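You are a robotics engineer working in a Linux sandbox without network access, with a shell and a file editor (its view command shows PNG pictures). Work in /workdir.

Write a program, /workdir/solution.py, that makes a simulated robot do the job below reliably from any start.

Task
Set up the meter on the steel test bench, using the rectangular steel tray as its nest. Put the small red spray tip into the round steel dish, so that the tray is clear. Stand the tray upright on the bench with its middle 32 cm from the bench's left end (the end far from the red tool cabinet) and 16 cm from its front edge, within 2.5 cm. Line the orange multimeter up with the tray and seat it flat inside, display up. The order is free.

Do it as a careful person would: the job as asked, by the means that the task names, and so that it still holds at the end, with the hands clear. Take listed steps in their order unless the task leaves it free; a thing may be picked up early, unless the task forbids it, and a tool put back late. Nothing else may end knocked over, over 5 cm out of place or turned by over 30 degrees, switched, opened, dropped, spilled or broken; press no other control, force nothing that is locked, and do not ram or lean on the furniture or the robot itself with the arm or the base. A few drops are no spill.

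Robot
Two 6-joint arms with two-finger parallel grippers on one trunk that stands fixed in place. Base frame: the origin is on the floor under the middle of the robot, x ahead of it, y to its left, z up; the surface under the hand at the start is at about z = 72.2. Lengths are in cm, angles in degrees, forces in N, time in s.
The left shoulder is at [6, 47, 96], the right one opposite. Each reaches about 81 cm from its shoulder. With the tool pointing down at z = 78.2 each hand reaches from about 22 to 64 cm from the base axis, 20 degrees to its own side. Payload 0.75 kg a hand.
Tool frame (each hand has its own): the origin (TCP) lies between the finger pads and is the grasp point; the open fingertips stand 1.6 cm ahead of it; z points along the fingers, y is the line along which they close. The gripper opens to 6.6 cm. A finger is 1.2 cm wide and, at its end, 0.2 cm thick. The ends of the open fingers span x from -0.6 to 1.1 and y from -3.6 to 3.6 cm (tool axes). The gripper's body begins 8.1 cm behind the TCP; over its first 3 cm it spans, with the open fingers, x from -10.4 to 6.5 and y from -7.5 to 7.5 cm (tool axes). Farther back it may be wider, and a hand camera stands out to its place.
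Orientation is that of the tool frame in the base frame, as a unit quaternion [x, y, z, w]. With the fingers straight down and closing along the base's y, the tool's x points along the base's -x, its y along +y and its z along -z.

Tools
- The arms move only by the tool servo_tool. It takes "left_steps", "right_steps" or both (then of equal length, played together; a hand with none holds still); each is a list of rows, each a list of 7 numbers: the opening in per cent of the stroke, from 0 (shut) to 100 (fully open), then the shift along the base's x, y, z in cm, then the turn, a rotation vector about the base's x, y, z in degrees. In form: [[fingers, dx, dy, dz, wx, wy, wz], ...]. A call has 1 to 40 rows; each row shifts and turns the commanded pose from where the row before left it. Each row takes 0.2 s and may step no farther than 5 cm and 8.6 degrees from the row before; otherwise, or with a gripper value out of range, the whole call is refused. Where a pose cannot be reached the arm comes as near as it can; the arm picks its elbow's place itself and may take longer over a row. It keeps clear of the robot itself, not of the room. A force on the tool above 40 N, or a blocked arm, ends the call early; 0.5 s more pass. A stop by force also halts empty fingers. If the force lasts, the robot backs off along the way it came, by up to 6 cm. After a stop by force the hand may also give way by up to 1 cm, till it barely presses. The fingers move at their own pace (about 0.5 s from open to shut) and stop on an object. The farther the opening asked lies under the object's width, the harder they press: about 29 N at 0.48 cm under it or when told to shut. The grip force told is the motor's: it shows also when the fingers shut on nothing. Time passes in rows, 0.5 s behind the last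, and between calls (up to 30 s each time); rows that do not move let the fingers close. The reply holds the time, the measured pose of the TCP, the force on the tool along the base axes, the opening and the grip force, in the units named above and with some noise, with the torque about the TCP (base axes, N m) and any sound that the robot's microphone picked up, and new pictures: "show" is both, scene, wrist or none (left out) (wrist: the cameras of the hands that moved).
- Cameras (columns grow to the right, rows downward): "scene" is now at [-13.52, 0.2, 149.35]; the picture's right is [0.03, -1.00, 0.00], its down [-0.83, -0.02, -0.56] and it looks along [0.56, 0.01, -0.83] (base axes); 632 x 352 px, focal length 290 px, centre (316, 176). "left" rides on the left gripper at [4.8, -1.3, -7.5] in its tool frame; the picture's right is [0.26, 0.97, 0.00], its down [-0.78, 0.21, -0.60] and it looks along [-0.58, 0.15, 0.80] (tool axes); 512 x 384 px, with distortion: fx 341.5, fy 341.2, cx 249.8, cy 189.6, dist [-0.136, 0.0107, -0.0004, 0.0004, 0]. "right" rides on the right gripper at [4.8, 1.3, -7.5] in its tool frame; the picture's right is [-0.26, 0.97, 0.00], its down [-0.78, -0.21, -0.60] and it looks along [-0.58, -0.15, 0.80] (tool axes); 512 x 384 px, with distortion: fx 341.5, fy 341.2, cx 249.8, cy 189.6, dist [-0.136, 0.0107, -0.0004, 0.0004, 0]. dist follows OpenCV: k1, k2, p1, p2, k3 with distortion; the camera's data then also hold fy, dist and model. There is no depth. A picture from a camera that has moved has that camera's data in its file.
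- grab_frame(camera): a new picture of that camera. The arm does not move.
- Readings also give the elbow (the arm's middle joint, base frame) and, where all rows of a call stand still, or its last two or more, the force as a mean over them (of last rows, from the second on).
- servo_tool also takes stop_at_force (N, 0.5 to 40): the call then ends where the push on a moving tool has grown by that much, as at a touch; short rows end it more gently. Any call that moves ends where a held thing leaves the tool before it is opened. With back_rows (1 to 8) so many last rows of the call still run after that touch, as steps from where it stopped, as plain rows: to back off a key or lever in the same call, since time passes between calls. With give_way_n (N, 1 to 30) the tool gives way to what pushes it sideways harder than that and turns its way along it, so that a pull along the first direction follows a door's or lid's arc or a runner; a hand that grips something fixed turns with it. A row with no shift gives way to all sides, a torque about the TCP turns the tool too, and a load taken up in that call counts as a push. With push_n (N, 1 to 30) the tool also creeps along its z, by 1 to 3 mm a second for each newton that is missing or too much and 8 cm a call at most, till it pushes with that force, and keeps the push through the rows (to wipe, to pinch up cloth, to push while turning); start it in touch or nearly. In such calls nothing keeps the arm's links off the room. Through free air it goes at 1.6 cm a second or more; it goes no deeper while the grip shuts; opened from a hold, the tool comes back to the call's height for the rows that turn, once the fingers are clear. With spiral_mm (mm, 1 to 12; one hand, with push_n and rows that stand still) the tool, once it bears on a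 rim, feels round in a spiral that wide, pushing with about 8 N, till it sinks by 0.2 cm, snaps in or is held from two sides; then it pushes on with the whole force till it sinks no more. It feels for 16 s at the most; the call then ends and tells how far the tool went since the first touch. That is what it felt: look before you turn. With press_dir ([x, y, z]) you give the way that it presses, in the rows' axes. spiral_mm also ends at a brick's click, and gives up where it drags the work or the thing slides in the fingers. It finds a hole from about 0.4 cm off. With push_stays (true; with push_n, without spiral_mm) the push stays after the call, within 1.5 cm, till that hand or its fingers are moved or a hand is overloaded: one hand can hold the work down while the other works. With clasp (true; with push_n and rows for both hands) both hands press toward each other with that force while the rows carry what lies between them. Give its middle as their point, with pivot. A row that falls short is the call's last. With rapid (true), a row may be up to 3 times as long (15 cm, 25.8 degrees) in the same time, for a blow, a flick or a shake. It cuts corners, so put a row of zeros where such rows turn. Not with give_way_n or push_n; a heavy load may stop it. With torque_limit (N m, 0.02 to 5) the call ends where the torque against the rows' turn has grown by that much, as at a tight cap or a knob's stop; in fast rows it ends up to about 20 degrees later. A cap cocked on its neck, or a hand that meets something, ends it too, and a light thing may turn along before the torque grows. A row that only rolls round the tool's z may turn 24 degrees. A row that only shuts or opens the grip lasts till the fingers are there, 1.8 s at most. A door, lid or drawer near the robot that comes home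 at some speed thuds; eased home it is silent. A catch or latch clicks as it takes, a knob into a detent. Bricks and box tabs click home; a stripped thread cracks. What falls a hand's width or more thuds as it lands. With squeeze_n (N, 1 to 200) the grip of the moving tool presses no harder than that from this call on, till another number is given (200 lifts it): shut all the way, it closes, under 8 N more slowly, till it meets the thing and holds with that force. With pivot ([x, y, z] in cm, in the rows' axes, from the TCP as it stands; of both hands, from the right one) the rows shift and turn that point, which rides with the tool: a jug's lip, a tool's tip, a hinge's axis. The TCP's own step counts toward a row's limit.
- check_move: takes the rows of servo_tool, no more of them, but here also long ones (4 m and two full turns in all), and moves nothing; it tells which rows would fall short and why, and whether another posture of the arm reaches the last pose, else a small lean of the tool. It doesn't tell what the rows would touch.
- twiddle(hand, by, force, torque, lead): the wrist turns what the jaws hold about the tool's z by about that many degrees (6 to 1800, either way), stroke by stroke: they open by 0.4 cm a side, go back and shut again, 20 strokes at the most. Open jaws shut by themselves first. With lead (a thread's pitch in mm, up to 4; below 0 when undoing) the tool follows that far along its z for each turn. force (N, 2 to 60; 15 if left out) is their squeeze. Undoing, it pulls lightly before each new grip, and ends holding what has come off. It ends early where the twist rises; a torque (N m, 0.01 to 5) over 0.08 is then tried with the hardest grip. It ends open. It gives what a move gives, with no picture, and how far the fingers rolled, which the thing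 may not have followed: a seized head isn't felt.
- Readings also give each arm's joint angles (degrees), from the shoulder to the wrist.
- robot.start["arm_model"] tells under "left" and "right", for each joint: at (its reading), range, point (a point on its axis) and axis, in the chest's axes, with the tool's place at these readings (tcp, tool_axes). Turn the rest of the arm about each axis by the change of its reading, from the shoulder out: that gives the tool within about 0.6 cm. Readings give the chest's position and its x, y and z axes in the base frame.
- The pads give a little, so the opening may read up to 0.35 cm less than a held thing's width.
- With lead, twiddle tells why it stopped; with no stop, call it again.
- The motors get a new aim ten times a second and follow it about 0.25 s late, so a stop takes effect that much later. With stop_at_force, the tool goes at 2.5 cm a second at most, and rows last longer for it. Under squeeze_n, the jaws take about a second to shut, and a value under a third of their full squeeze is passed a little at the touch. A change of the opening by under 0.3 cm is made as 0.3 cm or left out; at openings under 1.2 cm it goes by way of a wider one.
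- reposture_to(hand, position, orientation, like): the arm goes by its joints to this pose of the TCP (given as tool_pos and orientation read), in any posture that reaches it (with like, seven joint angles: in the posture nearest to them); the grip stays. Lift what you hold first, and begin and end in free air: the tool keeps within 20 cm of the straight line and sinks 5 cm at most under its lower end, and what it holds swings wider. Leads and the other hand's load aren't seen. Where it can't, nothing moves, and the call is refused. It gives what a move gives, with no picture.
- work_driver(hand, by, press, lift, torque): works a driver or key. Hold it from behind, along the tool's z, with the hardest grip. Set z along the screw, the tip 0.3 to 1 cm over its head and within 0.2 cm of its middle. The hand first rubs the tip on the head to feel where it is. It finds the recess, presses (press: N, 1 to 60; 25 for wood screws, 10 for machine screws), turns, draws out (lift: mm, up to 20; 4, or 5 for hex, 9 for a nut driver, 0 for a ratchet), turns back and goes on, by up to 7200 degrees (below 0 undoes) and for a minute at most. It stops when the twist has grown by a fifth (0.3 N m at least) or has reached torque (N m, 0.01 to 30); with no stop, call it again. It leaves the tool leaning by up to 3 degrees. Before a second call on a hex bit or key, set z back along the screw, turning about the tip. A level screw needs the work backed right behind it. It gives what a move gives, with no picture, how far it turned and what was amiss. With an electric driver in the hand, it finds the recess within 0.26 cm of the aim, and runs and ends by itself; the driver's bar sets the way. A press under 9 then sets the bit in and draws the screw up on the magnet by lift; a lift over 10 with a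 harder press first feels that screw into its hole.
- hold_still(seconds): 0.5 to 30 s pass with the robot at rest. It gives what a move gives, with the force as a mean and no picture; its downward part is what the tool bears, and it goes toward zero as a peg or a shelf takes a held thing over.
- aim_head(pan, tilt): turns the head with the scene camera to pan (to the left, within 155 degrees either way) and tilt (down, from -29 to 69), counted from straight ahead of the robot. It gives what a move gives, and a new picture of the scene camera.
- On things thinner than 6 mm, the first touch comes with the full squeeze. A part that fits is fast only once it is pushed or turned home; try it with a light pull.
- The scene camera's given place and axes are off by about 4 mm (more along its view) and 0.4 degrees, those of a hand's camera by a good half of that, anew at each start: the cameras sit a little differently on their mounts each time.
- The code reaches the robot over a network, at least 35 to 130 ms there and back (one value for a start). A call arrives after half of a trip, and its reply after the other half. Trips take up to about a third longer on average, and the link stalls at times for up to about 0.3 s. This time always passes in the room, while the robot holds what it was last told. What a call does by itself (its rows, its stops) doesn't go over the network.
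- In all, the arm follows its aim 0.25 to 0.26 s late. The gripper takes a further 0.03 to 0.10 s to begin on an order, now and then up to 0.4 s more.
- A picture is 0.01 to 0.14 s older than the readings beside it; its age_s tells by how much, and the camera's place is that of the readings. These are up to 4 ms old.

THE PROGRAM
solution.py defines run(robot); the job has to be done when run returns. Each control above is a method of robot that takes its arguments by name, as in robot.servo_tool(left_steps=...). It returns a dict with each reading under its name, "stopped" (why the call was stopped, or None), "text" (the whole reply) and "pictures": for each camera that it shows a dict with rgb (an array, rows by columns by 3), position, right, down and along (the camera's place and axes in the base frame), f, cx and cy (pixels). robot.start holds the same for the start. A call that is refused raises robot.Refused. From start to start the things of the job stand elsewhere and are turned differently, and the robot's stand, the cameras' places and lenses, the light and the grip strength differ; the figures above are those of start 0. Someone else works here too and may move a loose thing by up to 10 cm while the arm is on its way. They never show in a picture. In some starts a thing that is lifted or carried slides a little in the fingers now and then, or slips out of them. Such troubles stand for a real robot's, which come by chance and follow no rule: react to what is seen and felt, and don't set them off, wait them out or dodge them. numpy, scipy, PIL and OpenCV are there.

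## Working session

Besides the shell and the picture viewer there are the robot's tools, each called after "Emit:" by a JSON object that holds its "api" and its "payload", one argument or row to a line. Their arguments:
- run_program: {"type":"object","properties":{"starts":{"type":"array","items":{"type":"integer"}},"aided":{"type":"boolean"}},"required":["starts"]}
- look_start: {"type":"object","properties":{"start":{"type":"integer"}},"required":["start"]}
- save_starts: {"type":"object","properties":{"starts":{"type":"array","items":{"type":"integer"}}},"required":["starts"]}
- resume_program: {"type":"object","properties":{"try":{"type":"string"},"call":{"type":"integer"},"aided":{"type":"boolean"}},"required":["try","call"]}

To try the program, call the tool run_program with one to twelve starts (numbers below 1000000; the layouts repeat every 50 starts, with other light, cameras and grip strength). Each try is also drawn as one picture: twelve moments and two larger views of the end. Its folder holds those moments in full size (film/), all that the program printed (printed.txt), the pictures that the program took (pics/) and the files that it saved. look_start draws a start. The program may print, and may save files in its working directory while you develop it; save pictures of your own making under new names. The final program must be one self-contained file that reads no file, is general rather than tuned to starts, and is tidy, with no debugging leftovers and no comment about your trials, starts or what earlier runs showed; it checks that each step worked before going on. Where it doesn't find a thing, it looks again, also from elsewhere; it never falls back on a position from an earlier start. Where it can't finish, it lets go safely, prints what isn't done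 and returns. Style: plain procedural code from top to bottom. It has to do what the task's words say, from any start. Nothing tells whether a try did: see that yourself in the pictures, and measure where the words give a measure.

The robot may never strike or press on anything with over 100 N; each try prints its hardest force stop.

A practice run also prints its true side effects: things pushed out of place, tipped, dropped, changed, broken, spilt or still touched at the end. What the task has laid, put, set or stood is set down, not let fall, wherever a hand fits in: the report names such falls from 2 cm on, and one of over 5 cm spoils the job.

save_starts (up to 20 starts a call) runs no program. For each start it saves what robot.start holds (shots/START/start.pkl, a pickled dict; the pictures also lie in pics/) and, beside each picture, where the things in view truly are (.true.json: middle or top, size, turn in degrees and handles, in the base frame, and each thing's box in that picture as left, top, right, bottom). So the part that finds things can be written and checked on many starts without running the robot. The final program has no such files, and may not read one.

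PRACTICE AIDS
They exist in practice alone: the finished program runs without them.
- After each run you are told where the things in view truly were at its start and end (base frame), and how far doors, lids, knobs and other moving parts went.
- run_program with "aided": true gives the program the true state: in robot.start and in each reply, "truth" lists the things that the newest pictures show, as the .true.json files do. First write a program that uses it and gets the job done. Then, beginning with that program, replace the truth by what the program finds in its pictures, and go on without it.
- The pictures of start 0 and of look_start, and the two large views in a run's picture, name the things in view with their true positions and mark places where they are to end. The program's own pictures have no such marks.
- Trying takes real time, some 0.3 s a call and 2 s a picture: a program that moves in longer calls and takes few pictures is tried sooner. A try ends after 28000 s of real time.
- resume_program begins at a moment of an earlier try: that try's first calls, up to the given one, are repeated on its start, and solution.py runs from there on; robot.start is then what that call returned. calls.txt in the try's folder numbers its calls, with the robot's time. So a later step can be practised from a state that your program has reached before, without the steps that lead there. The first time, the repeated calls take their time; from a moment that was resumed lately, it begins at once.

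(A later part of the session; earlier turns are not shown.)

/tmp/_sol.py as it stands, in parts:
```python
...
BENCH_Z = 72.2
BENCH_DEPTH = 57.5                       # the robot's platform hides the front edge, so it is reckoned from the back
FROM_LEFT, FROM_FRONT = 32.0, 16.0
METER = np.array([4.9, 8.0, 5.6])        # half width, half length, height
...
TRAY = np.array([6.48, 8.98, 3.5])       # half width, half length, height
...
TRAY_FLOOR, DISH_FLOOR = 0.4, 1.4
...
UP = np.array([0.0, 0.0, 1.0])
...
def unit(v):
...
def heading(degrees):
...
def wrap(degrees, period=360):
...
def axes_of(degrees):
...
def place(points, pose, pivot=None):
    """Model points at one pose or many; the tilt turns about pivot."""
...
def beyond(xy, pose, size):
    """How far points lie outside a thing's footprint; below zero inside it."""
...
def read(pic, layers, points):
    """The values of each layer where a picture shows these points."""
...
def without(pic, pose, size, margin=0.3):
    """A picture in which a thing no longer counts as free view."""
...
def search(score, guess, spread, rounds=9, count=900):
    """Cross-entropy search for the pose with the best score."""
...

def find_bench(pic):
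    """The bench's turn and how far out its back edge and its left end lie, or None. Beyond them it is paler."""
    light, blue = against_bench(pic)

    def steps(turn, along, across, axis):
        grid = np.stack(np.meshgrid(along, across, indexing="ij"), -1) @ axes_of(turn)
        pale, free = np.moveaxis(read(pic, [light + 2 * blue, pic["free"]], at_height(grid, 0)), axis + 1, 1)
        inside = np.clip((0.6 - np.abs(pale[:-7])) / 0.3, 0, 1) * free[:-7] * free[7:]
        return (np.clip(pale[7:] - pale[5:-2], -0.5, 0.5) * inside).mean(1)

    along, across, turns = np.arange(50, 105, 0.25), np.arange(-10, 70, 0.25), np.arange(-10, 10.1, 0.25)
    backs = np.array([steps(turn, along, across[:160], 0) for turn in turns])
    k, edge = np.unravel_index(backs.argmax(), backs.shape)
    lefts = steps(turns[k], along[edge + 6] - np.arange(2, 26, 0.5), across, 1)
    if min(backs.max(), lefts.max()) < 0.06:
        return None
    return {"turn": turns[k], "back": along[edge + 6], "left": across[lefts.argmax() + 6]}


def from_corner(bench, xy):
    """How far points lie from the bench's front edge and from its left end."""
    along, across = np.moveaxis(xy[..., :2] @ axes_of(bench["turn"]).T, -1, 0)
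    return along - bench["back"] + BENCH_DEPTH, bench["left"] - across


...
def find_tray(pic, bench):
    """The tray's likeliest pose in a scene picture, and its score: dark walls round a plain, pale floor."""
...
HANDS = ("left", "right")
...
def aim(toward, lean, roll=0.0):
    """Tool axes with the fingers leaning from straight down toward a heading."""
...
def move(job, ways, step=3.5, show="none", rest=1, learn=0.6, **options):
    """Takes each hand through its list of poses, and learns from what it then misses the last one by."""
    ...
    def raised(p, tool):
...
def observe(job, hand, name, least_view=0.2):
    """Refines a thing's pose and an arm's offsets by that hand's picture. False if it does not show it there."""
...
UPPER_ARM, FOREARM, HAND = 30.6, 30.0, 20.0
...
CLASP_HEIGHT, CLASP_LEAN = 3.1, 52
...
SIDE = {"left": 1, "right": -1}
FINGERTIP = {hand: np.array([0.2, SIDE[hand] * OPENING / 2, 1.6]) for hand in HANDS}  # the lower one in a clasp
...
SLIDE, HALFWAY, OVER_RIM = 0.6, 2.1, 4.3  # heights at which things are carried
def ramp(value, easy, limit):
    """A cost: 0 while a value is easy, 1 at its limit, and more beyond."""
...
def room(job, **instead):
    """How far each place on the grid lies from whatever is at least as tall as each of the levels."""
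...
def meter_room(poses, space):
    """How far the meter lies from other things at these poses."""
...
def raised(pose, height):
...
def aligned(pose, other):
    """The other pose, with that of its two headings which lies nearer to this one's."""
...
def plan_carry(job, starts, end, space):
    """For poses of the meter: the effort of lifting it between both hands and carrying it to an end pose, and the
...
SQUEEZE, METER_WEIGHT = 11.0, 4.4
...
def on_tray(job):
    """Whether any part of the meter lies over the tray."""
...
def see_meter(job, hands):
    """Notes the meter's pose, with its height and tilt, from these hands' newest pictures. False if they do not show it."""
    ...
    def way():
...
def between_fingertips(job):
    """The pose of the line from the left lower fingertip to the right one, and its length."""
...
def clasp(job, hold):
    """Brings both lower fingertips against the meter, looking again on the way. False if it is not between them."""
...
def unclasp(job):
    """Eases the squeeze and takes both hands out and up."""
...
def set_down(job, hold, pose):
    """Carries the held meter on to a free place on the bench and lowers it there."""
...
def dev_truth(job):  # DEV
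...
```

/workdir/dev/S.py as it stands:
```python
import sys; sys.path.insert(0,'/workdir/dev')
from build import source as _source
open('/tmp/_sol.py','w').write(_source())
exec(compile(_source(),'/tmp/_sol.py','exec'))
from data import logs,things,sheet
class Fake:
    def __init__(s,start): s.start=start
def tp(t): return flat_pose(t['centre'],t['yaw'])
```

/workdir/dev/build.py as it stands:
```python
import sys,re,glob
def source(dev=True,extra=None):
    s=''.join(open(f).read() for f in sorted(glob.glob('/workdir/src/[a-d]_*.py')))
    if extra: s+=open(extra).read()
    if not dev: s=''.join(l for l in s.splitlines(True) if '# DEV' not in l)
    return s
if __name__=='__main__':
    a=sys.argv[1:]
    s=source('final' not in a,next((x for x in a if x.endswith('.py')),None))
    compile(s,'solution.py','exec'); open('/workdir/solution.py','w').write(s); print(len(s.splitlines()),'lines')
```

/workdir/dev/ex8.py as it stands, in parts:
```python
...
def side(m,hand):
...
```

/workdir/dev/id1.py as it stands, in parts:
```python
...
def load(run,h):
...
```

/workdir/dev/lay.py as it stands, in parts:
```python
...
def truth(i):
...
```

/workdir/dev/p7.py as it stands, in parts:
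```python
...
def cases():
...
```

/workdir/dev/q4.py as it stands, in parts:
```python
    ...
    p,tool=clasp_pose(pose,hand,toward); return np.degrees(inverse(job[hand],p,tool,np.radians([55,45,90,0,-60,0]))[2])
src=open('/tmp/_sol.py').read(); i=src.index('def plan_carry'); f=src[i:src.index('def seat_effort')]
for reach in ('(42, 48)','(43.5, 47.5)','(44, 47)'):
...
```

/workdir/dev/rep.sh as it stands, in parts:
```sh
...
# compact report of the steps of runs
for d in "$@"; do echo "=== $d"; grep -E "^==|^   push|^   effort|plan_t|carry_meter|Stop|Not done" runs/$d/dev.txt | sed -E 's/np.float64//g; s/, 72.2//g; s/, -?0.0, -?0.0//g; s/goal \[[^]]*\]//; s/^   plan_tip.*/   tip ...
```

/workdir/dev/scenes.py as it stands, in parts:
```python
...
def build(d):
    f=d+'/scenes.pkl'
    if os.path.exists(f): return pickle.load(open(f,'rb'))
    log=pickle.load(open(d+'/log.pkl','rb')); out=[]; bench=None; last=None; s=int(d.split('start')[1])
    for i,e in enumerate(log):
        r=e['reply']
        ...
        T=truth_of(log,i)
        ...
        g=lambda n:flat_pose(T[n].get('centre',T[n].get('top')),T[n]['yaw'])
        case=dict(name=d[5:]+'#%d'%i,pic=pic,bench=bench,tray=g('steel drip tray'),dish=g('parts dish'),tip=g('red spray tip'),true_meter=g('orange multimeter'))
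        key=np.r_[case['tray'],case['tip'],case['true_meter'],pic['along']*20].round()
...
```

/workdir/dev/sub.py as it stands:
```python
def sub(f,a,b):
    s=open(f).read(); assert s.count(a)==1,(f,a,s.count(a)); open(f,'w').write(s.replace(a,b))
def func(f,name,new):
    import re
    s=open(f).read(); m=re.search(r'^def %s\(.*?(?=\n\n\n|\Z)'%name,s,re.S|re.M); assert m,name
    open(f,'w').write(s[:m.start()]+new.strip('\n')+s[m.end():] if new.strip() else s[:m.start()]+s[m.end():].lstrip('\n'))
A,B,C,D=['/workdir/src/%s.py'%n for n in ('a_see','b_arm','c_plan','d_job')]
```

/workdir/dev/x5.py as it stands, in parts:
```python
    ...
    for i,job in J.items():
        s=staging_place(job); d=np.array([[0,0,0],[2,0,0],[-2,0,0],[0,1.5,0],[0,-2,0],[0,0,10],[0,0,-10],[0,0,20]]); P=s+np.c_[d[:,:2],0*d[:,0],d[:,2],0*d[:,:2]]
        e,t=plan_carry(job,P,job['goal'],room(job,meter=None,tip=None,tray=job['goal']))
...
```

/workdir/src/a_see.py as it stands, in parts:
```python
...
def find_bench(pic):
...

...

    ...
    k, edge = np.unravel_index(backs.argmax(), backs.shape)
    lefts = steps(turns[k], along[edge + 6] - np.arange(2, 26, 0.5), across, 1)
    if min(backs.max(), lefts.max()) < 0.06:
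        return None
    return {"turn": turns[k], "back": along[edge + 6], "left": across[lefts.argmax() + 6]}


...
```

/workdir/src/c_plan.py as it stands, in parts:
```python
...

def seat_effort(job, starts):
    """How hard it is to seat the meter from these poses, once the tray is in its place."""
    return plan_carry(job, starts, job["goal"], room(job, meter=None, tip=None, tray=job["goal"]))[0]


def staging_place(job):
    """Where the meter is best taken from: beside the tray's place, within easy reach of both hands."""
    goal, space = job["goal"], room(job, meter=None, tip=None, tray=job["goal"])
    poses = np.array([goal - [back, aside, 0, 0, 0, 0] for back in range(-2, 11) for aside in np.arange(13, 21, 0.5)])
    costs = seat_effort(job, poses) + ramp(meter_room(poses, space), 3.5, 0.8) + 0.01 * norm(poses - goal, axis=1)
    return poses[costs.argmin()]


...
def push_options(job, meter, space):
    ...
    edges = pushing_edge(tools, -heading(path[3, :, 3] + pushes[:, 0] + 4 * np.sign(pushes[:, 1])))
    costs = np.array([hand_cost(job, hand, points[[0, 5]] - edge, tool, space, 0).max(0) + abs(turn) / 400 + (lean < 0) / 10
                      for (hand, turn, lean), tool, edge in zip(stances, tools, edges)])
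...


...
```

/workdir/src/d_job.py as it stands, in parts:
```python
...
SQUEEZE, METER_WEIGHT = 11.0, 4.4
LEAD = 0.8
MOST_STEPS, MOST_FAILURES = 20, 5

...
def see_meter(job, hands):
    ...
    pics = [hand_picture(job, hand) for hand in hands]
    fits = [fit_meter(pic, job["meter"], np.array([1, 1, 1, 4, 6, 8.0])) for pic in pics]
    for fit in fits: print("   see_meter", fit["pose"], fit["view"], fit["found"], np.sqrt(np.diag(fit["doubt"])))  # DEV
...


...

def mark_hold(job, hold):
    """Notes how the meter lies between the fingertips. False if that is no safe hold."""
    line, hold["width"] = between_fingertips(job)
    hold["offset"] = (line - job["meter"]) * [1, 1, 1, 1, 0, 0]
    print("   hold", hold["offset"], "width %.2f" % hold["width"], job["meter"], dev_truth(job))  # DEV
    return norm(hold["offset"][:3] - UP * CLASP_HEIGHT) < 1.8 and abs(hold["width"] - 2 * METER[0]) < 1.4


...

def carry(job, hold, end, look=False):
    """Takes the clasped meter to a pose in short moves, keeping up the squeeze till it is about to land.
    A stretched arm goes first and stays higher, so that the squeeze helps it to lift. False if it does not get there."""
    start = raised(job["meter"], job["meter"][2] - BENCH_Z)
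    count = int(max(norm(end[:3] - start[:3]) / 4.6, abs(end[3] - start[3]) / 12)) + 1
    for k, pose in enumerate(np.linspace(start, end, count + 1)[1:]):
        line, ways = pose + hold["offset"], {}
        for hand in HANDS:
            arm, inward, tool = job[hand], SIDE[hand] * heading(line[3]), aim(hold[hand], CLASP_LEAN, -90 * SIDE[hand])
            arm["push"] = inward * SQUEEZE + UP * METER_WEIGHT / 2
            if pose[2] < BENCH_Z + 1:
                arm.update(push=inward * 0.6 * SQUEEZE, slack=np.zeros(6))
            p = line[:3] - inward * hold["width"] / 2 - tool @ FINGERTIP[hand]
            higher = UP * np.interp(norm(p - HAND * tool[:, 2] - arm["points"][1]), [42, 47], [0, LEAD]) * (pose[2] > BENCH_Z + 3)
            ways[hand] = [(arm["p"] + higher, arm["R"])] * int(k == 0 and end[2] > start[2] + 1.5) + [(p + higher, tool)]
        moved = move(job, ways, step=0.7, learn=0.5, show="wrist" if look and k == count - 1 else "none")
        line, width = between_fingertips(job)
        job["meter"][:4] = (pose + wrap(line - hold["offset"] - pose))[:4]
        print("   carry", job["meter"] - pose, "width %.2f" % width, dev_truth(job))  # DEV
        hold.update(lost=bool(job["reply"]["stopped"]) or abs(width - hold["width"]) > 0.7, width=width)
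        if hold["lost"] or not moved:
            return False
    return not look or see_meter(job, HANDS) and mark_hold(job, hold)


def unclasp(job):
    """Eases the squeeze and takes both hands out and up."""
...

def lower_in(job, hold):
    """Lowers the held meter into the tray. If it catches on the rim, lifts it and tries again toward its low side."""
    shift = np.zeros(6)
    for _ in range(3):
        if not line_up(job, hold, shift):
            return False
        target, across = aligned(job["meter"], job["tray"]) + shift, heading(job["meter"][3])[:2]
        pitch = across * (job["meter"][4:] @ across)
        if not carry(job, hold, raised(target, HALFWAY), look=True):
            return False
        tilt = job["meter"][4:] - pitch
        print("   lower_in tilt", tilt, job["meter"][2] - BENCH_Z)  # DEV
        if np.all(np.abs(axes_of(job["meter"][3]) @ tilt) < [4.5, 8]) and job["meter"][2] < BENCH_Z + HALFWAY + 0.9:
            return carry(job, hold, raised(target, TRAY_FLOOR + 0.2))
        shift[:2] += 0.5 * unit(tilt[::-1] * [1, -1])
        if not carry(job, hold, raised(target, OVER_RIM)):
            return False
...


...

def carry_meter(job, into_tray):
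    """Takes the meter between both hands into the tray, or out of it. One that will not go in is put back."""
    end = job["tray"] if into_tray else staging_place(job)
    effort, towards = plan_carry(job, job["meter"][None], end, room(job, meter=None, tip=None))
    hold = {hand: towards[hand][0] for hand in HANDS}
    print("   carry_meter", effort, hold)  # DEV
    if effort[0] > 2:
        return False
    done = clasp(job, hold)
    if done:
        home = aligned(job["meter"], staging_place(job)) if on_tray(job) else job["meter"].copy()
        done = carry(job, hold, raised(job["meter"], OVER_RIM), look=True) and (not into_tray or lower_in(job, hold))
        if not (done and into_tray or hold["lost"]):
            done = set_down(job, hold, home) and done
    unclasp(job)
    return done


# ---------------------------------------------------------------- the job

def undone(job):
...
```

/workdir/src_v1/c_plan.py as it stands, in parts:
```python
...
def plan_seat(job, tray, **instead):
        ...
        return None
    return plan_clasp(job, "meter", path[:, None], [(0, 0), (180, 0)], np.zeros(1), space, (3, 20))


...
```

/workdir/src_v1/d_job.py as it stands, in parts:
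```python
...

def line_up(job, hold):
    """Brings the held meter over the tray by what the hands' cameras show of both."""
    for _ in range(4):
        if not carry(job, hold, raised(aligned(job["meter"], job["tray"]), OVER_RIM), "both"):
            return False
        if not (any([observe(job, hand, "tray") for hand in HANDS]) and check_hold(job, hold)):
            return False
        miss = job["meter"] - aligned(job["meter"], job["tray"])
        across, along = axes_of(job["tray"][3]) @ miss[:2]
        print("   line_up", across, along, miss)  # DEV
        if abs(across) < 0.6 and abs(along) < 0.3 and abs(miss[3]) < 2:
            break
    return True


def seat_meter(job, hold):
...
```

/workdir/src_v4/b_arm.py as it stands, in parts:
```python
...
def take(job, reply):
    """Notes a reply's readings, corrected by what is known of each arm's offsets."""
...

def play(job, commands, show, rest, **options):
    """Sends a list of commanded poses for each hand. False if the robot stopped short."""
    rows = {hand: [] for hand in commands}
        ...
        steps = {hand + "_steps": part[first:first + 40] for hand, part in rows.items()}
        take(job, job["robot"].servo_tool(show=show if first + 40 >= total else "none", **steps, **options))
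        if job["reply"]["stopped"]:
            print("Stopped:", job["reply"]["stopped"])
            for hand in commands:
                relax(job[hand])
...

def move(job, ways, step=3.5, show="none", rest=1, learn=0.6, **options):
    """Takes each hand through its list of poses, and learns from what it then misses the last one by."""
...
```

```bash
cd /workdir; for s in 22 12 0 26 17 5 7; do echo == $s; grep -E "^   hold|lower_in|line_up" runs/030_start$s/dev.txt | sed -E 's/tip\([^)]*\)//; s/tray\([^)]*\)//' | tr -s ' ' | awk '/^ hold/{k=$NF $(NF-2) $(NF-3) $(NF-4); if(k==last) next; last=k} {print}' | cut -c1-170; done
```

```text
== 22
 hold [ 0.06 0.2 3.05 -0.22 -0. -0. ] width 10.11 [ 34.39 -4.22 72.2 -84.69 0. 0. ] meter(35.1 -4.0 75.0 -86 0)
 hold [ 0.18 -0.55 3.2 1.39 -0. 0. ] width 10.08 [ 34.29 -3.61 76.32 -89.79 10.68 -0.27] meter(35.1 -4.0 79.0 -90 11)
 hold [0.08 0.15 3.34 1.14 0. 0. ] width 10.12 [ 35.28 13.29 76.84 -89.73 -0.61 -1.22] meter(36.0 13.5 79.6 -90 2)
 line_up -0.52 0.01 [-0. -0.52 4.65 -0.17 -0.62 -1.15]
 hold [ 0.11 -0.01 3.33 0.82 -0. 0. ] width 10.05 [ 35.21 14.04 76.78 -90.1 2.14 -1.1 ] meter(36.0 14.1 79.5 -90 2)
 line_up 0.23 0.01 [-0.02 0.23 4.58 -0.58 2.15 -1.1 ]
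 hold [ 0.02 -0.6 3.32 -0.23 -0. 0. ] width 10.08 [ 35.37 14.16 74.3 -90.32 10.02 -1.12] meter(36.2 13.7 76.9 -90 11)
 lower_in tilt [10.02 -0.02] 2.099129052414199
== 12
 hold [ 0.3 -0.03 3.31 -2.59 -0. 0. ] width 9.71 [ 30.54 -10.57 72.2 -85.91 0. -0. ] meter(30.1 -10.2 75.2 -87 2)
 hold [ 0.42 -1.01 3.56 0.29 -0. -0. ] width 9.67 [ 30.43 -9.73 76.42 -89.09 12.34 0.01] meter(30.0 -10.1 79.0 -89 13)
 hold [ 0.29 -0.22 3.76 -0.25 -0. 0. ] width 9.72 [ 37.7 3.34 76.46 -89.51 2.1 -1.57] meter(37.2 3.5 79.2 -90 3)
 line_up -0.85 -0.16 [ 0.17 -0.85 4.23 -0.09 2.05 -1.57]
 hold [ 0.24 -0.28 3.79 -0.45 -0. 0. ] width 9.76 [ 37.65 4.11 76.72 -90.03 3.23 -1.92] meter(37.2 4.3 79.5 -90 4)
 line_up -0.07 -0.06 [ 0.06 -0.07 4.52 -0.66 3.22 -1.87]
== 0
 hold [ 0.05 0.22 3.07 -180.37 -0. -0. ] width 9.84 [30.39 -7.9 72.2 87.32 0. 0. ] meter(30.1 -7.7 75.0 87 0)
 hold [ -0.06 -0.4 3.01 -180.47 -0. 0. ] width 9.84 [30.57 -7.42 76.74 85.43 5.07 -1.63] meter(30.2 -7.8 79.5 85 6)
 hold [ -0.06 0.23 3.03 -180.6 0. 0. ] width 9.92 [32.35 9.86 76.91 89.08 -6.38 -1.1 ] meter(32.0 10.0 79.7 89 7)
 line_up -0.61 0.14 [-0.14 -0.61 4.72 -1.36 -6.45 -1.04]
 hold [ -0.05 0.06 3.05 -180.46 0. 0. ] width 9.83 [32.39 10.72 76.93 86.25 -3.64 -1.26] meter(32.1 10.7 79.7 86 4)
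 line_up 0.28 0.07 [-0.07 0.28 4.74 -4.22 -3.63 -1.24]
 hold [ -0.08 0.04 3.05 -180.58 0. 0. ] width 9.79 [32.52 10.42 76.84 88.56 -2.57 -1.51] meter(32.2 10.4 79.6 89 3)
 line_up 0.01 -0.06 [ 0.06 0.01 4.63 -1.95 -2.56 -1.47]
 hold [ -0.1 -0.21 3.03 -180.42 -0. 0. ] width 9.80 [32.55 10.44 74.33 89.39 2.28 -1.9 ] meter(32.2 10.2 77.1 90 3)
 lower_in tilt [ 2.32 -0.37] 2.1298486312487626
== 26
 hold [ -0.12 0.33 3.03 -182.02 -0. -0. ] width 10.03 [29.82 -9.89 72.2 90.69 0. 0. ] meter(29.9 -10.0 75.0 89 0)
 hold [ -0.26 -0.34 2.97 -180.87 -0. 0. ] width 10.06 [30.11 -9.25 76.88 87.32 7.82 -1.77] meter(30.0 -10.0 79.6 87 8)
 hold [ -0.24 0.23 2.99 -180.19 0. 0. ] width 10.06 [36.59 5.05 76.68 87.31 -3.74 -0.45] meter(36.6 4.8 79.5 87 4)
 line_up -0.28 0.28 [-0.28 -0.28 4.48 -2.71 -3.75 -0.32]
 hold [ -0.22 0.25 2.98 -180.82 0. 0. ] width 10.02 [36.83 5.49 76.75 88.66 -3.88 -0.48] meter(37.0 5.3 79.5 88 4)
 line_up 0.17 -0.02 [ 0.02 0.17 4.56 -1.34 -3.88 -0.42]
 hold [ -0.22 0.1 2.98 -180.86 0. 0. ] width 9.96 [36.91 5.53 74.42 89.73 -0.77 -0.77] meter(37.1 5.2 77.2 89 1)
 lower_in tilt [-0.76 -0.26] 2.2199358567559813
== 17
 hold [ 0.07 0.15 3.03 -0.03 -0. 0. ] width 9.89 [ 30.91 -10.8 72.2 -89.56 0. -0. ] meter(30.4 -10.8 75.1 -91 1)
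 hold [-0.05 -0.51 2.83 0.98 -0. 0. ] width 9.89 [ 31.2 -10.44 77.11 -91.56 11.2 -1.08] meter(30.6 -11.1 79.8 -92 12)
 hold [-0.01 0.13 2.95 0.45 0. 0. ] width 9.87 [ 32.47 4.95 76.47 -90.65 -0.15 -0.22] meter(32.0 4.9 79.2 -91 0)
 line_up -0.51 0.19 [-0.2 -0.51 4.27 0.08 -0.18 -0.19]
 hold [-0.01 0.18 2.96 0.24 0. 0. ] width 9.89 [ 32.57 5.5 76.55 -90.72 -0.8 -0.16] meter(32.1 5.5 79.3 -91 1)
 line_up 0.08 0.08 [-0.07 0.08 4.35 -0.02 -0.78 -0.15]
 hold [-0.02 0.06 2.93 0.24 -0. 0. ] width 9.87 [ 32.71 5.64 74.47 -90.95 1.42 -0.47] meter(32.2 5.5 77.2 -91 1)
 lower_in tilt [ 1.42 -0.31] 2.2713341275696592
== 5
 hold [ -0.15 0.35 3.05 -179.33 -0. -0. ] width 10.00 [ 31.13 -10.62 72.2 99.54 0. 0. ] meter(31.4 -9.9 75.0 99 0)
 hold [ -0.26 0.01 3.18 -175.67 -0. 0. ] width 9.83 [ 31.31 -10.46 76.86 89.16 5.85 -3.1 ] meter(31.4 -10.1 79.7 91 14)
 hold [ 0.01 0.07 3.19 -178.03 0. 0. ] width 9.78 [35.8 4.93 76.74 90.14 -3.12 -0.42] meter(36.1 5.3 79.5 90 3)
 line_up 0.17 0.57 [-0.57 0.17 4.53 0.19 -3.14 -0.31]
 hold [ 0.02 0.01 3.16 -177.71 0. 0. ] width 9.77 [36.29 4.94 76.84 90.06 -2.08 -0.39] meter(36.7 5.2 79.6 90 2)
 line_up 0.18 0.00 [-0. 0.18 4.64 0.07 -2.08 -0.38]
 hold [ 0.05 -0.22 3.17 -177.72 -0. -0. ] width 9.77 [36.22 4.88 74.31 90.35 2.48 0.32] meter(36.6 5.0 77.0 91 2)
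 lower_in tilt [2.48 0.69] 2.1132105750852475
== 7
 hold [ 0.02 0.1 3.16 -179.34 -0. -0. ] width 9.88 [34.94 -3.93 72.2 78.48 0. 0. ] meter(34.8 -4.3 75.0 81 0)
 hold [ 0.09 0.18 3.09 -181.52 0. 0. ] width 9.80 [34.94 -4.18 76.57 86.92 -1.61 -0.41] meter(34.9 -4.4 79.3 87 2)
 hold [ 0.12 0.25 3.09 -181.97 0. -0. ] width 9.81 [37.84 15.87 76.94 88.16 -3.97 0.33] meter(37.8 15.7 79.6 89 4)
 line_up -0.05 0.09 [-0.09 -0.05 4.72 -1.59 -3.98 0.38]
 hold [ 0.15 -0.08 3.11 -181.73 -0. -0. ] width 9.84 [37.78 16.41 74.31 85.06 3.03 0.81] meter(37.8 15.9 77.0 86 3)
 lower_in tilt [3.02 0.56] 2.1075815614477307
```

```bash
cd /workdir; cat > dev/q5.py <<'E'
import re,glob,json,numpy as np,sys
sys.path.insert(0,'dev')
from lay import truth
np.set_printoptions(precision=1,suppress=True)
seen={}
for d in sorted(glob.glob('runs/0[2-9]*')):
    s=int(d.split('start')[1])
    try: L=[l for l in open(d+'/dev.txt') if l.startswith('== t')]
    except: continue
    if not L or s%50>=30: continue
    G=np.array(truth(s%50)['the steel test bench']['top'][:2])-5
    E=[]
    for l in L:
        try:
            f=lambda n:np.array([float(x) for x in re.search(n+r' \[([^\]]*)\]',l).group(1).split(',')])
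            T=np.array([float(x) for x in re.search(r'tray\(([^)]*)\)',l).group(1).split()[:2]])
            if np.linalg.norm(T-G)<3: E.append((f('goal')[:2]-f('tray')[:2])-(G-T)); g=f('goal')
        except Exception as e: pass
    if E: seen[s]=E[0]; print(d[5:],'goal err',g[:2]-G,'turn %.1f'%(g[3]-90),'relative',E[0],E[-1])
A=np.array(list(seen.values())); print(A.mean(0).round(2).tolist(),A.std(0).round(2).tolist())
E
python3 dev/q5.py
```

```text
020_start0 goal err [0.2 0. ] turn 0.0 relative [0.1 0.2] [-0.2 -0.1]
020_start13 goal err [0.  0.5] turn 0.0 relative [-0.1  0.6] [-0.2  0.2]
020_start2 goal err [0.8 1.4] turn -0.2 relative [-14.8   2.3] [-0.1  1.2]
020_start22 goal err [-1.8 -1.1] turn 0.2 relative [-0.8 -0.5] [-0.9 -0.9]
020_start26 goal err [0.  0.2] turn 0.0 relative [0.3 0. ] [ 0.2 -0.3]
020_start7 goal err [0.8 0.8] turn 0.0 relative [0.7 0.6] [0.6 0.4]
023_start0 goal err [ 0.2 -0.1] turn 0.2 relative [0.2 0.2] [-0.1 -0.2]
023_start1 goal err [0.8 1. ] turn 0.0 relative [0.7 0.3] [0.4 0.2]
023_start12 goal err [ 0.5 -0.4] turn -0.2 relative [0.3 0.2] [ 0.1 -0.1]
023_start17 goal err [1.  0.5] turn 0.0 relative [0.1 0.7] [0.4 0.5]
023_start2 goal err [1.2 1. ] turn 0.5 relative [0.5 0.3] [1.2 2.6]
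023_start26 goal err [-0.4  0.9] turn -1.0 relative [-0.1  0.6] [-0.1  0.4]
023_start3 goal err [ 0.2 -0.2] turn 0.5 relative [ 0.1 -0.1] [ 0.2 -0.3]
023_start5 goal err [-0.3 -0.6] turn 0.2 relative [ 0.2 -0.1] [ 0.1 -0.4]
023_start6 goal err [ 0.5 -0.1] turn 0.2 relative [0.4 0.4] [0.4 0.2]
025_start0 goal err [ 0.2 -0.1] turn 0.2 relative [0.  0.1] [-0.2  0. ]
025_start1 goal err [0.7 1.5] turn -1.2 relative [0.4 1.1] [0.3 0.9]
025_start12 goal err [ 0.4 -1.1] turn 1.0 relative [ 0.2 -0.5] [ 0.2 -0.6]
025_start17 goal err [1.2 0.5] turn 0.0 relative [0.7 0.5] [0.7 0.5]
025_start4 goal err [0.  0.5] turn 0.0 relative [0.3 0.3] [0.2 0.2]
025_start5 goal err [-0.8 -0.6] turn 0.2 relative [-0.4  0. ] [-0.3  0.2]
025_start6 goal err [ 0.5 -0.1] turn 0.2 relative [0.2 0.2] [0.2 0.2]
025_start9 goal err [1.  0.2] turn 0.0 relative [0.4 0.4] [0.3 0.2]
026_start0 goal err [ 0.2 -0.1] turn 0.2 relative [0.1 0.1] [-0.1 -0.1]
026_start1 goal err [0.6 1.4] turn -1.0 relative [0.4 1. ] [0.3 0.7]
026_start18 goal err [2.1 1.7] turn -1.0 relative [1.2 1.2] [1.2 0.9]
026_start26 goal err [-0.5  0.2] turn 0.2 relative [-0.3  0.1] [-0.4 -0.2]
026_start28 goal err [-0.3 -0.3] turn 0.2 relative [-0.4  0.1] [-0.4 -0.3]
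026_start3 goal err [ 0.2 -0.1] turn 0.2 relative [0.1 0.3] [ 0.1 -0.2]
026_start4 goal err [-0.3  0.4] turn 0.2 relative [0.  0.2] [-0.1 -0.1]
026_start7 goal err [0.8 0.8] turn 0.0 relative [0.7 0.5] [0.6 0.4]
030_start0 goal err [ 0.2 -0.1] turn 0.2 relative [0.  0.2] [-0.1 -0.1]
030_start1 goal err [1. 1.] turn 0.0 relative [0.8 0.3] [0.6 0.1]
030_start12 goal err [ 0.4 -1.1] turn 1.0 relative [ 0.1 -0.4] [ 0.  -0.8]
030_start17 goal err [0.8 0.6] turn -0.2 relative [0.1 0.7] [0.3 0.6]
030_start22 goal err [-1.8 -1.1] turn 0.2 relative [-0.9 -0.5] [-1.1 -0.9]
030_start26 goal err [0.  0.2] turn 0.0 relative [0.3 0.1] [ 0.2 -0.1]
030_start5 goal err [-0.8 -0.6] turn 0.2 relative [-0.2  0. ] [-0.5 -0.5]
030_start7 goal err [0.8 0.8] turn 0.0 relative [0.7 0.6] [0.6 0.3]
[0.18, 0.27] [0.48, 0.39]
```

```bash
cd /workdir; cat > dev/q6.py <<'E'
from scenes import *
from lay import truth as lt
src=open('/tmp/_sol.py').read(); f=src[src.index('def find_bench'):src.index('def from_corner')]
C=[]
for d in sorted(glob.glob('runs/02[03-6]*')+glob.glob('runs/030*')):
    if d[5:8]=='024': continue
    s=int(d.split('start')[1]); G=np.array(lt(s%50)['the steel test bench']['top'][:2])-5
    cs=[c for c in build(d) if c['meter'] is not None]
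    near=[c for c in cs if norm(c['tray'][:2]-G)<3 and norm(c['true_meter'][:2]-G)>10]
    if not near: continue
    c=near[0]; t=find_tray(without(c['pic'],c['meter'],METER),c['bench'])[0]
    C.append((d[5:],cs[0]['pic'],G+t[:2]-c['tray'][:2]))
pickle.dump(C,open('/tmp/benchcases.pkl','wb'))
for name,g in (('as is',f),('pen',f.replace('backs.argmax()','(backs*(1-0.06*np.minimum(np.abs(turns),2))[:,None]).argmax()')),('zero',f.replace('np.arange(-10, 10.1, 0.25)','np.zeros(1)'))):
    exec(g); E=[]
    for n,pic,G in C:
        b=find_bench(pic); goal=np.array([b["back"] - BENCH_DEPTH + FROM_FRONT, b["left"] - FROM_LEFT]) @ axes_of(b["turn"]); E.append(np.r_[goal-G,b['turn']])
    E=np.array(E); print(name,E.mean(0),E.std(0),np.sort(norm(E[:,:2],axis=1))[-6:],np.abs(E[:,2]).max())
    if name!='as is': print(*['%s %s'%(c[0][9:],e.round(1)) for c,e in zip(C,E)])
E
python3 dev/q6.py
```

```text
as is [0.15 0.28 0.04] [0.4  0.39 0.46] [0.95 0.96 0.98 1.06 1.09 1.71] 1.25
pen [0.15 0.27 0.05] [0.43 0.34 0.3 ] [0.86 0.86 0.88 0.95 1.04 1.77] 1.0
0 [0.1 0.2 0. ] 13 [-0.2  0.5  0. ] 2 [-0.   0.7  0. ] 22 [-0.8 -0.4  0. ] 26 [0.1 0.  0. ] 7 [0.5 0.5 0. ] 0 [0.1 0.2 0.2] 1 [0.6 0.3 0. ] 12 [0.3 0.1 0. ] 17 [0.1 0.7 0. ] 2 [0.3 0.6 0. ] 26 [-0.5 -0.   0. ] 3 [-0.1  0.1  0. ] 5 [ 0.2 -0.1  0.2] 6 [0.3 0.5 0. ] 0 [-0.1  0.1  0.2] 1 [ 0.3  1.  -1. ] 12 [ 0.2 -0.4  1. ] 17 [0.6 0.7 0. ] 4 [0.3 0.3 0. ] 5 [-0.4  0.1  0. ] 6 [0.1 0.4 0. ] 9 [0.4 0.5 0. ] 0 [0.1 0.  0.2] 1 [ 0.4  0.6 -0.5] 18 [1.6 0.7 0. ] 26 [-0.3  0.1  0. ] 28 [-0.3  0.1  0. ] 3 [0.1 0.3 0.2] 4 [0.1 0.3 0. ] 7 [0.6 0.5 0. ] 0 [0.  0.2 0.2] 1 [0.8 0.2 0. ] 12 [ 0.1 -0.4  1. ] 17 [0.1 0.7 0. ] 22 [-0.8 -0.4  0. ] 26 [0.2 0.1 0. ] 5 [-0.1  0.1  0. ] 7 [0.6 0.5 0. ]
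zero [0.14 0.3  0.  ] [0.43 0.27 0.  ] [0.8  0.86 0.86 0.88 0.95 1.77] 0.0
0 [0.1 0.2 0. ] 13 [-0.2  0.5  0. ] 2 [-0.   0.7  0. ] 22 [-0.8 -0.4  0. ] 26 [0.1 0.  0. ] 7 [0.5 0.5 0. ] 0 [0.2 0.3 0. ] 1 [0.6 0.3 0. ] 12 [0.3 0.1 0. ] 17 [0.1 0.7 0. ] 2 [0.3 0.6 0. ] 26 [-0.5 -0.   0. ] 3 [-0.1  0.1  0. ] 5 [0.2 0.  0. ] 6 [0.3 0.5 0. ] 0 [-0.   0.2  0. ] 1 [0.2 0.6 0. ] 12 [0.3 0.2 0. ] 17 [0.6 0.7 0. ] 4 [0.3 0.3 0. ] 5 [-0.4  0.1  0. ] 6 [0.1 0.4 0. ] 9 [0.4 0.5 0. ] 0 [0.1 0.1 0. ] 1 [0.3 0.5 0. ] 18 [1.6 0.7 0. ] 26 [-0.3  0.1  0. ] 28 [-0.3  0.1  0. ] 3 [-0.1  0.4  0. ] 4 [0.1 0.3 0. ] 7 [0.6 0.5 0. ] 0 [0.1 0.3 0. ] 1 [0.8 0.2 0. ] 12 [0.2 0.2 0. ] 17 [0.1 0.7 0. ] 22 [-0.8 -0.4  0. ] 26 [0.2 0.1 0. ] 5 [-0.1  0.1  0. ] 7 [0.6 0.5 0. ]
```

```bash
cd /workdir; cat > /tmp/e2.py <<'E'
import sys; sys.path.insert(0,'/workdir/dev')
from sub import *
sub(A,'np.arange(-10, 10.1, 0.25)','np.arange(-9, 9.1, 3)')
sub(A,'along[edge + 6] - np.arange','along[edge + 5] - np.arange')
sub(A,'"back": along[edge + 6], "left": across[lefts.argmax() + 6]','"back": along[edge + 5], "left": across[lefts.argmax() + 5]')
sub(C,'points[[0, 5]] - edge','points[[0, 1, 3, 5]] - edge')
func(C,'seat_effort','''
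def seat_effort(job, starts):
    """How hard it is to seat the meter from these poses, and how much it is there in the tray's way."""
    space = room(job, meter=None, tip=None, tray=job["goal"])
    crowding = ramp(np.minimum(meter_room(starts, space), beyond(starts, job["goal"], TRAY)), 3.2, 0.8)
    return plan_carry(job, starts, job["goal"], space)[0] + crowding
''')
func(C,'staging_place','''
def staging_place(job):
    """Where the meter is best taken from: beside the tray's place, within easy reach of both hands."""
    goal = job["goal"]
    poses = np.array([goal - [back, aside, 0, 0, 0, 0] for back in range(-2, 20) for aside in np.arange(8, 21, 0.5)])
    return poses[(seat_effort(job, poses) + 0.01 * norm(poses - goal, axis=1)).argmin()]
''')
sub(D,'''def mark_hold(job, hold):
    """Notes how the meter lies between the fingertips. False if that is no safe hold."""
    line, hold["width"] = between_fingertips(job)
    hold["offset"] = (line - job["meter"]) * [1, 1, 1, 1, 0, 0]
''','''def levelled(pose):
    """The pose that the meter takes if it swings level about its clasped middle."""
    return np.r_[place(CLASP_HEIGHT * UP[None], pose)[0] - CLASP_HEIGHT * UP, pose[3], 0, 0]


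def mark_hold(job, hold):
    """Notes how the meter lies between the fingertips. False if that is no safe hold."""
    line, hold["width"] = between_fingertips(job)
    hold["offset"] = line - levelled(job["meter"])
''')
func(D,'carry','''
def carry(job, hold, end, look=False):
    """Takes the clasped meter to a pose in short moves, keeping up the squeeze till it is about to land.
    In a lift a stretched arm goes first, so that the other does not bear down on it. False if it does not get there."""
    start = levelled(job["meter"])
    count = int(max(norm(end[:3] - start[:3]) / 4.6, abs(end[3] - start[3]) / 12)) + 1
    for k, pose in enumerate(np.linspace(start, end, count + 1)[1:]):
        line, ways = pose + hold["offset"], {}
        for hand in HANDS:
            arm, inward, tool = job[hand], SIDE[hand] * heading(line[3]), aim(hold[hand], CLASP_LEAN, -90 * SIDE[hand])
            arm["push"] = inward * SQUEEZE + UP * METER_WEIGHT / 2
            if pose[2] < BENCH_Z + 1:
                arm.update(push=inward * 0.6 * SQUEEZE, slack=np.zeros(6))
            ways[hand] = [(line[:3] - inward * hold["width"] / 2 - tool @ FINGERTIP[hand], tool)]
            if k == 0 and end[2] > start[2] + 1.5:
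                stretch = norm(arm["p"] - HAND * tool[:, 2] - arm["points"][1])
                ways[hand].insert(0, (arm["p"] + UP * np.interp(stretch, [42, 47], [0, 1]), arm["R"]))
        moved = move(job, ways, step=0.7, learn=0.4, show="wrist" if look and k == count - 1 else "none")
        line, width = between_fingertips(job)
        job["meter"] = pose + wrap(line - hold["offset"] - pose)
        print("   carry", job["meter"] - pose, "width %.2f" % width, dev_truth(job))  # DEV
        hold.update(lost=bool(job["reply"]["stopped"]) or abs(width - hold["width"]) > 0.7, width=width)
        if hold["lost"] or not moved:
            return False
    return not look or see_meter(job, HANDS) and mark_hold(job, hold)
''')
sub(D,'LEAD = 0.8\n','')
sub(D,'np.array([1, 1, 1, 4, 6, 8.0])','np.array([1, 1, 1, 4, 8, 8.0])')
func(D,'line_up','''
def line_up(job, hold):
    """Brings the held meter over the tray, by what the hands' cameras show of both. False if the tray is not there."""
    for _ in range(4):
        if not (carry(job, hold, raised(aligned(job["meter"], job["tray"]), OVER_RIM), look=True)
                and any([observe(job, hand, "tray", 0.06) for hand in HANDS])
                and see_meter(job, HANDS) and mark_hold(job, hold)):
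            return False
        miss = levelled(job["meter"]) - aligned(job["meter"], job["tray"])
        across, along = axes_of(job["tray"][3]) @ miss[:2]
        print("   line_up %.2f %.2f" % (across, along), miss)  # DEV
        if abs(across) < 0.55 and abs(along) < 0.3 and abs(miss[3]) < 3:
            break
    return True
''')
func(D,'lower_in','''
def lower_in(job, hold):
    """Lowers the held meter into the tray. If an edge catches on the rim, draws it off toward its low side."""
    target, axes = aligned(job["meter"], job["tray"]), axes_of(job["meter"][3])
    hanging = axes[0] * (job["meter"][4:] @ axes[0])
    for _ in range(3):
        if not carry(job, hold, raised(target, HALFWAY), look=True):
            break
        tilt = job["meter"][4:] - hanging
        pitch, roll = np.abs(axes @ tilt)
        print("   lower_in tilt", tilt, job["meter"][2] - BENCH_Z)  # DEV
        if pitch < 4.5 and job["meter"][2] + METER[0] * np.radians(roll) < BENCH_Z + TRAY[2] - 0.2:
            break
        target[:2] += 0.6 * unit(tilt[::-1] * [1, -1])
    return not hold["lost"] and carry(job, hold, raised(target, TRAY_FLOOR + 0.2))
''')
func(D,'carry_meter','''
def carry_meter(job, into_tray):
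    """Takes the meter between both hands into the tray, or out of it. If the tray is gone, it is put back."""
    end = job["tray"] if into_tray else staging_place(job)
    effort, towards = plan_carry(job, job["meter"][None], end, room(job, meter=None, tip=None))
    hold = {hand: towards[hand][0] for hand in HANDS}
    print("   carry_meter", effort, hold)  # DEV
    if effort[0] > 2:
        return False
    done = clasp(job, hold)
    if done:
        home = aligned(job["meter"], staging_place(job)) if on_tray(job) else job["meter"].copy()
        done = carry(job, hold, raised(job["meter"], OVER_RIM), look=True)
        if done and into_tray and line_up(job, hold):
            done = lower_in(job, hold)
        else:
            done = not hold["lost"] and set_down(job, hold, home) and not into_tray
    unclasp(job)
    return done
''')
E
python3 /tmp/e2.py; python3 dev/build.py; python3 dev/x5.py; python3 - <<'E'
import sys; sys.path.insert(0,'dev')
from x1 import *
C=pickle.load(open('/tmp/cases.pkl','rb'))
B=[find_bench(c['pic']) for c in C]
print([(c['name'],b and b['turn']) for c,b in zip(C,B) if b is None or b['turn']!=0])
E
```

```text
1389 lines
[0, 1, 2, 3, 4, 5, 6, 7, 8, 9, 10, 11, 12, 13, 17, 18, 19, 20, 22, 26, 28]
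0 [32.  9.] (29.5 -9.2 90) [0.15 0.17 0.15 0.27 0.28 0.2  0.2  0.45] -95.0 95.0
1 [48.  6.] (32.2 -8.0 90) [0.45 0.49 0.47 0.45 0.57 0.54 0.49 0.84] -90.0 85.0
2 [33. 10.] (29.8 -8.5 90) [0.16 0.17 0.17 0.29 0.23 0.2  0.19 0.45] -95.0 90.0
3 [37. 10.] (31.8 -8.2 90) [0.2  0.25 0.2  0.32 0.31 0.23 0.24 0.49] -90.0 90.0
4 [38.  6.] (29.6 -10.1 89) [0.31 0.41 0.26 0.49 0.39 0.32 0.39 0.52] -91.0 89.0
5 [37.  4.] (29.9 -10.9 91) [0.54 0.64 0.42 0.81 0.67 0.64 0.61 0.69] -94.0 91.0
6 [33.  5.] (29.2 -11.0 90) [0.4  0.47 0.33 0.44 0.53 0.43 0.45 0.62] -95.0 90.0
7 [37. 16.] (37.4 -2.4 90) [0.44 0.45 0.44 0.57 0.45 0.46 0.46 0.66] -90.0 90.0
8 [37.  5.] (30.0 -11.0 90) [0.42 0.52 0.31 0.45 0.59 0.41 0.48 0.62] -90.0 90.0
9 [41.  6.] (30.0 -8.5 90) [0.19 0.45 0.19 0.19 0.26 0.23 0.25 0.51] -95.0 90.0
10 [33. 10.] (29.8 -8.8 90) [0.16 0.17 0.16 0.29 0.25 0.2  0.19 0.45] -95.0 90.0
11 [36.  5.] (29.2 -10.8 90) [0.38 0.44 0.28 0.43 0.54 0.42 0.43 0.63] -95.0 90.0
12 [37.  4.] (29.2 -11.2 90) [0.43 0.51 0.21 0.44 0.64 0.41 0.48 0.56] -95.0 90.0
13 [37. 10.] (32.0 -8.2 90) [0.21 0.27 0.2  0.33 0.33 0.24 0.25 0.5 ] -90.0 90.0
17 [32.  5.] (29.5 -10.8 90) [0.35 0.41 0.28 0.49 0.51 0.37 0.39 0.6 ] -90.0 90.0
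18 [44.  6.] (32.2 -8.5 90) [0.27 0.36 0.27 0.25 0.43 0.31 0.31 0.6 ] -90.0 85.0
19 [36.  5.] (29.5 -10.8 90) [0.38 0.45 0.3  0.43 0.55 0.41 0.43 0.64] -90.0 90.0
20 [38.  5.] (29.8 -11.0 90) [0.39 0.51 0.21 0.51 0.55 0.39 0.48 0.55] -90.0 90.0
22 [35. 14.] (35.0 -4.8 90) [0.27 0.29 0.27 0.4  0.3  0.3  0.3  0.47] -90.0 90.0
26 [36.  5.] (29.2 -11.0 90) [0.4  0.47 0.29 0.44 0.53 0.41 0.45 0.64] -95.0 90.0
28 [42.  4.] (29.5 -10.0 90) [0.21 0.28 0.18 0.17 0.39 0.26 0.24 0.54] -95.0 90.0
[('shot106', None), ('shot107', np.float64(3.0)), ('shot108', None), ('shot120', None), ('shot124', None), ('shot125', None), ('shot126', None), ('shot16', None), ('shot17', np.float64(3.0)), ('shot170', None), ('shot171', None), ('shot172', np.float64(3.0)), ('shot174', None), ('shot176', None), ('shot179', None), ('shot19', None), ('shot21', None), ('shot23', None), ('shot24', None), ('shot25', np.float64(3.0)), ('shot8', None), ('shot9', None)]
```

```bash
cd /workdir; cat > /tmp/e3.py <<'E'
import sys; sys.path.insert(0,'/workdir/dev')
from sub import *
sub(B,'''        take(job, job["robot"].servo_tool(show=show if first + 40 >= total else "none", **steps, **options))
        if job["reply"]["stopped"]:
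            print("Stopped:", job["reply"]["stopped"])
''','''        try:
            take(job, job["robot"].servo_tool(show=show if first + 40 >= total else "none", **steps))
            trouble = job["reply"]["stopped"]
        except job["robot"].Refused as refusal:
            trouble = str(refusal)
        if trouble:
            print("Stopped:", trouble)
''')
sub(B,'def play(job, commands, show, rest, **options):','def play(job, commands, show, rest):')
sub(B,'learn=0.6, **options):','learn=0.6):')
sub(B,'play(job, commands, show, rest, **options):\n        return','play(job, commands, show, rest):\n        return')
E
python3 /tmp/e3.py; grep -n "options" src/b_arm.py src/d_job.py; python3 dev/build.py; cd dev; export OMP_NUM_THREADS=1 OPENBLAS_NUM_THREADS=1; (timeout 1500 python3 p9.py 1 42 > /tmp/p9a.txt 2>&1 &) ; sleep 1
```

```text
src/d_job.py:308:    def go(gaps, lift, **options):
src/d_job.py:309:        return move(job, {hand: [pose] for hand, pose in poses(gaps, lift).items()}, **options)
1393 lines
```

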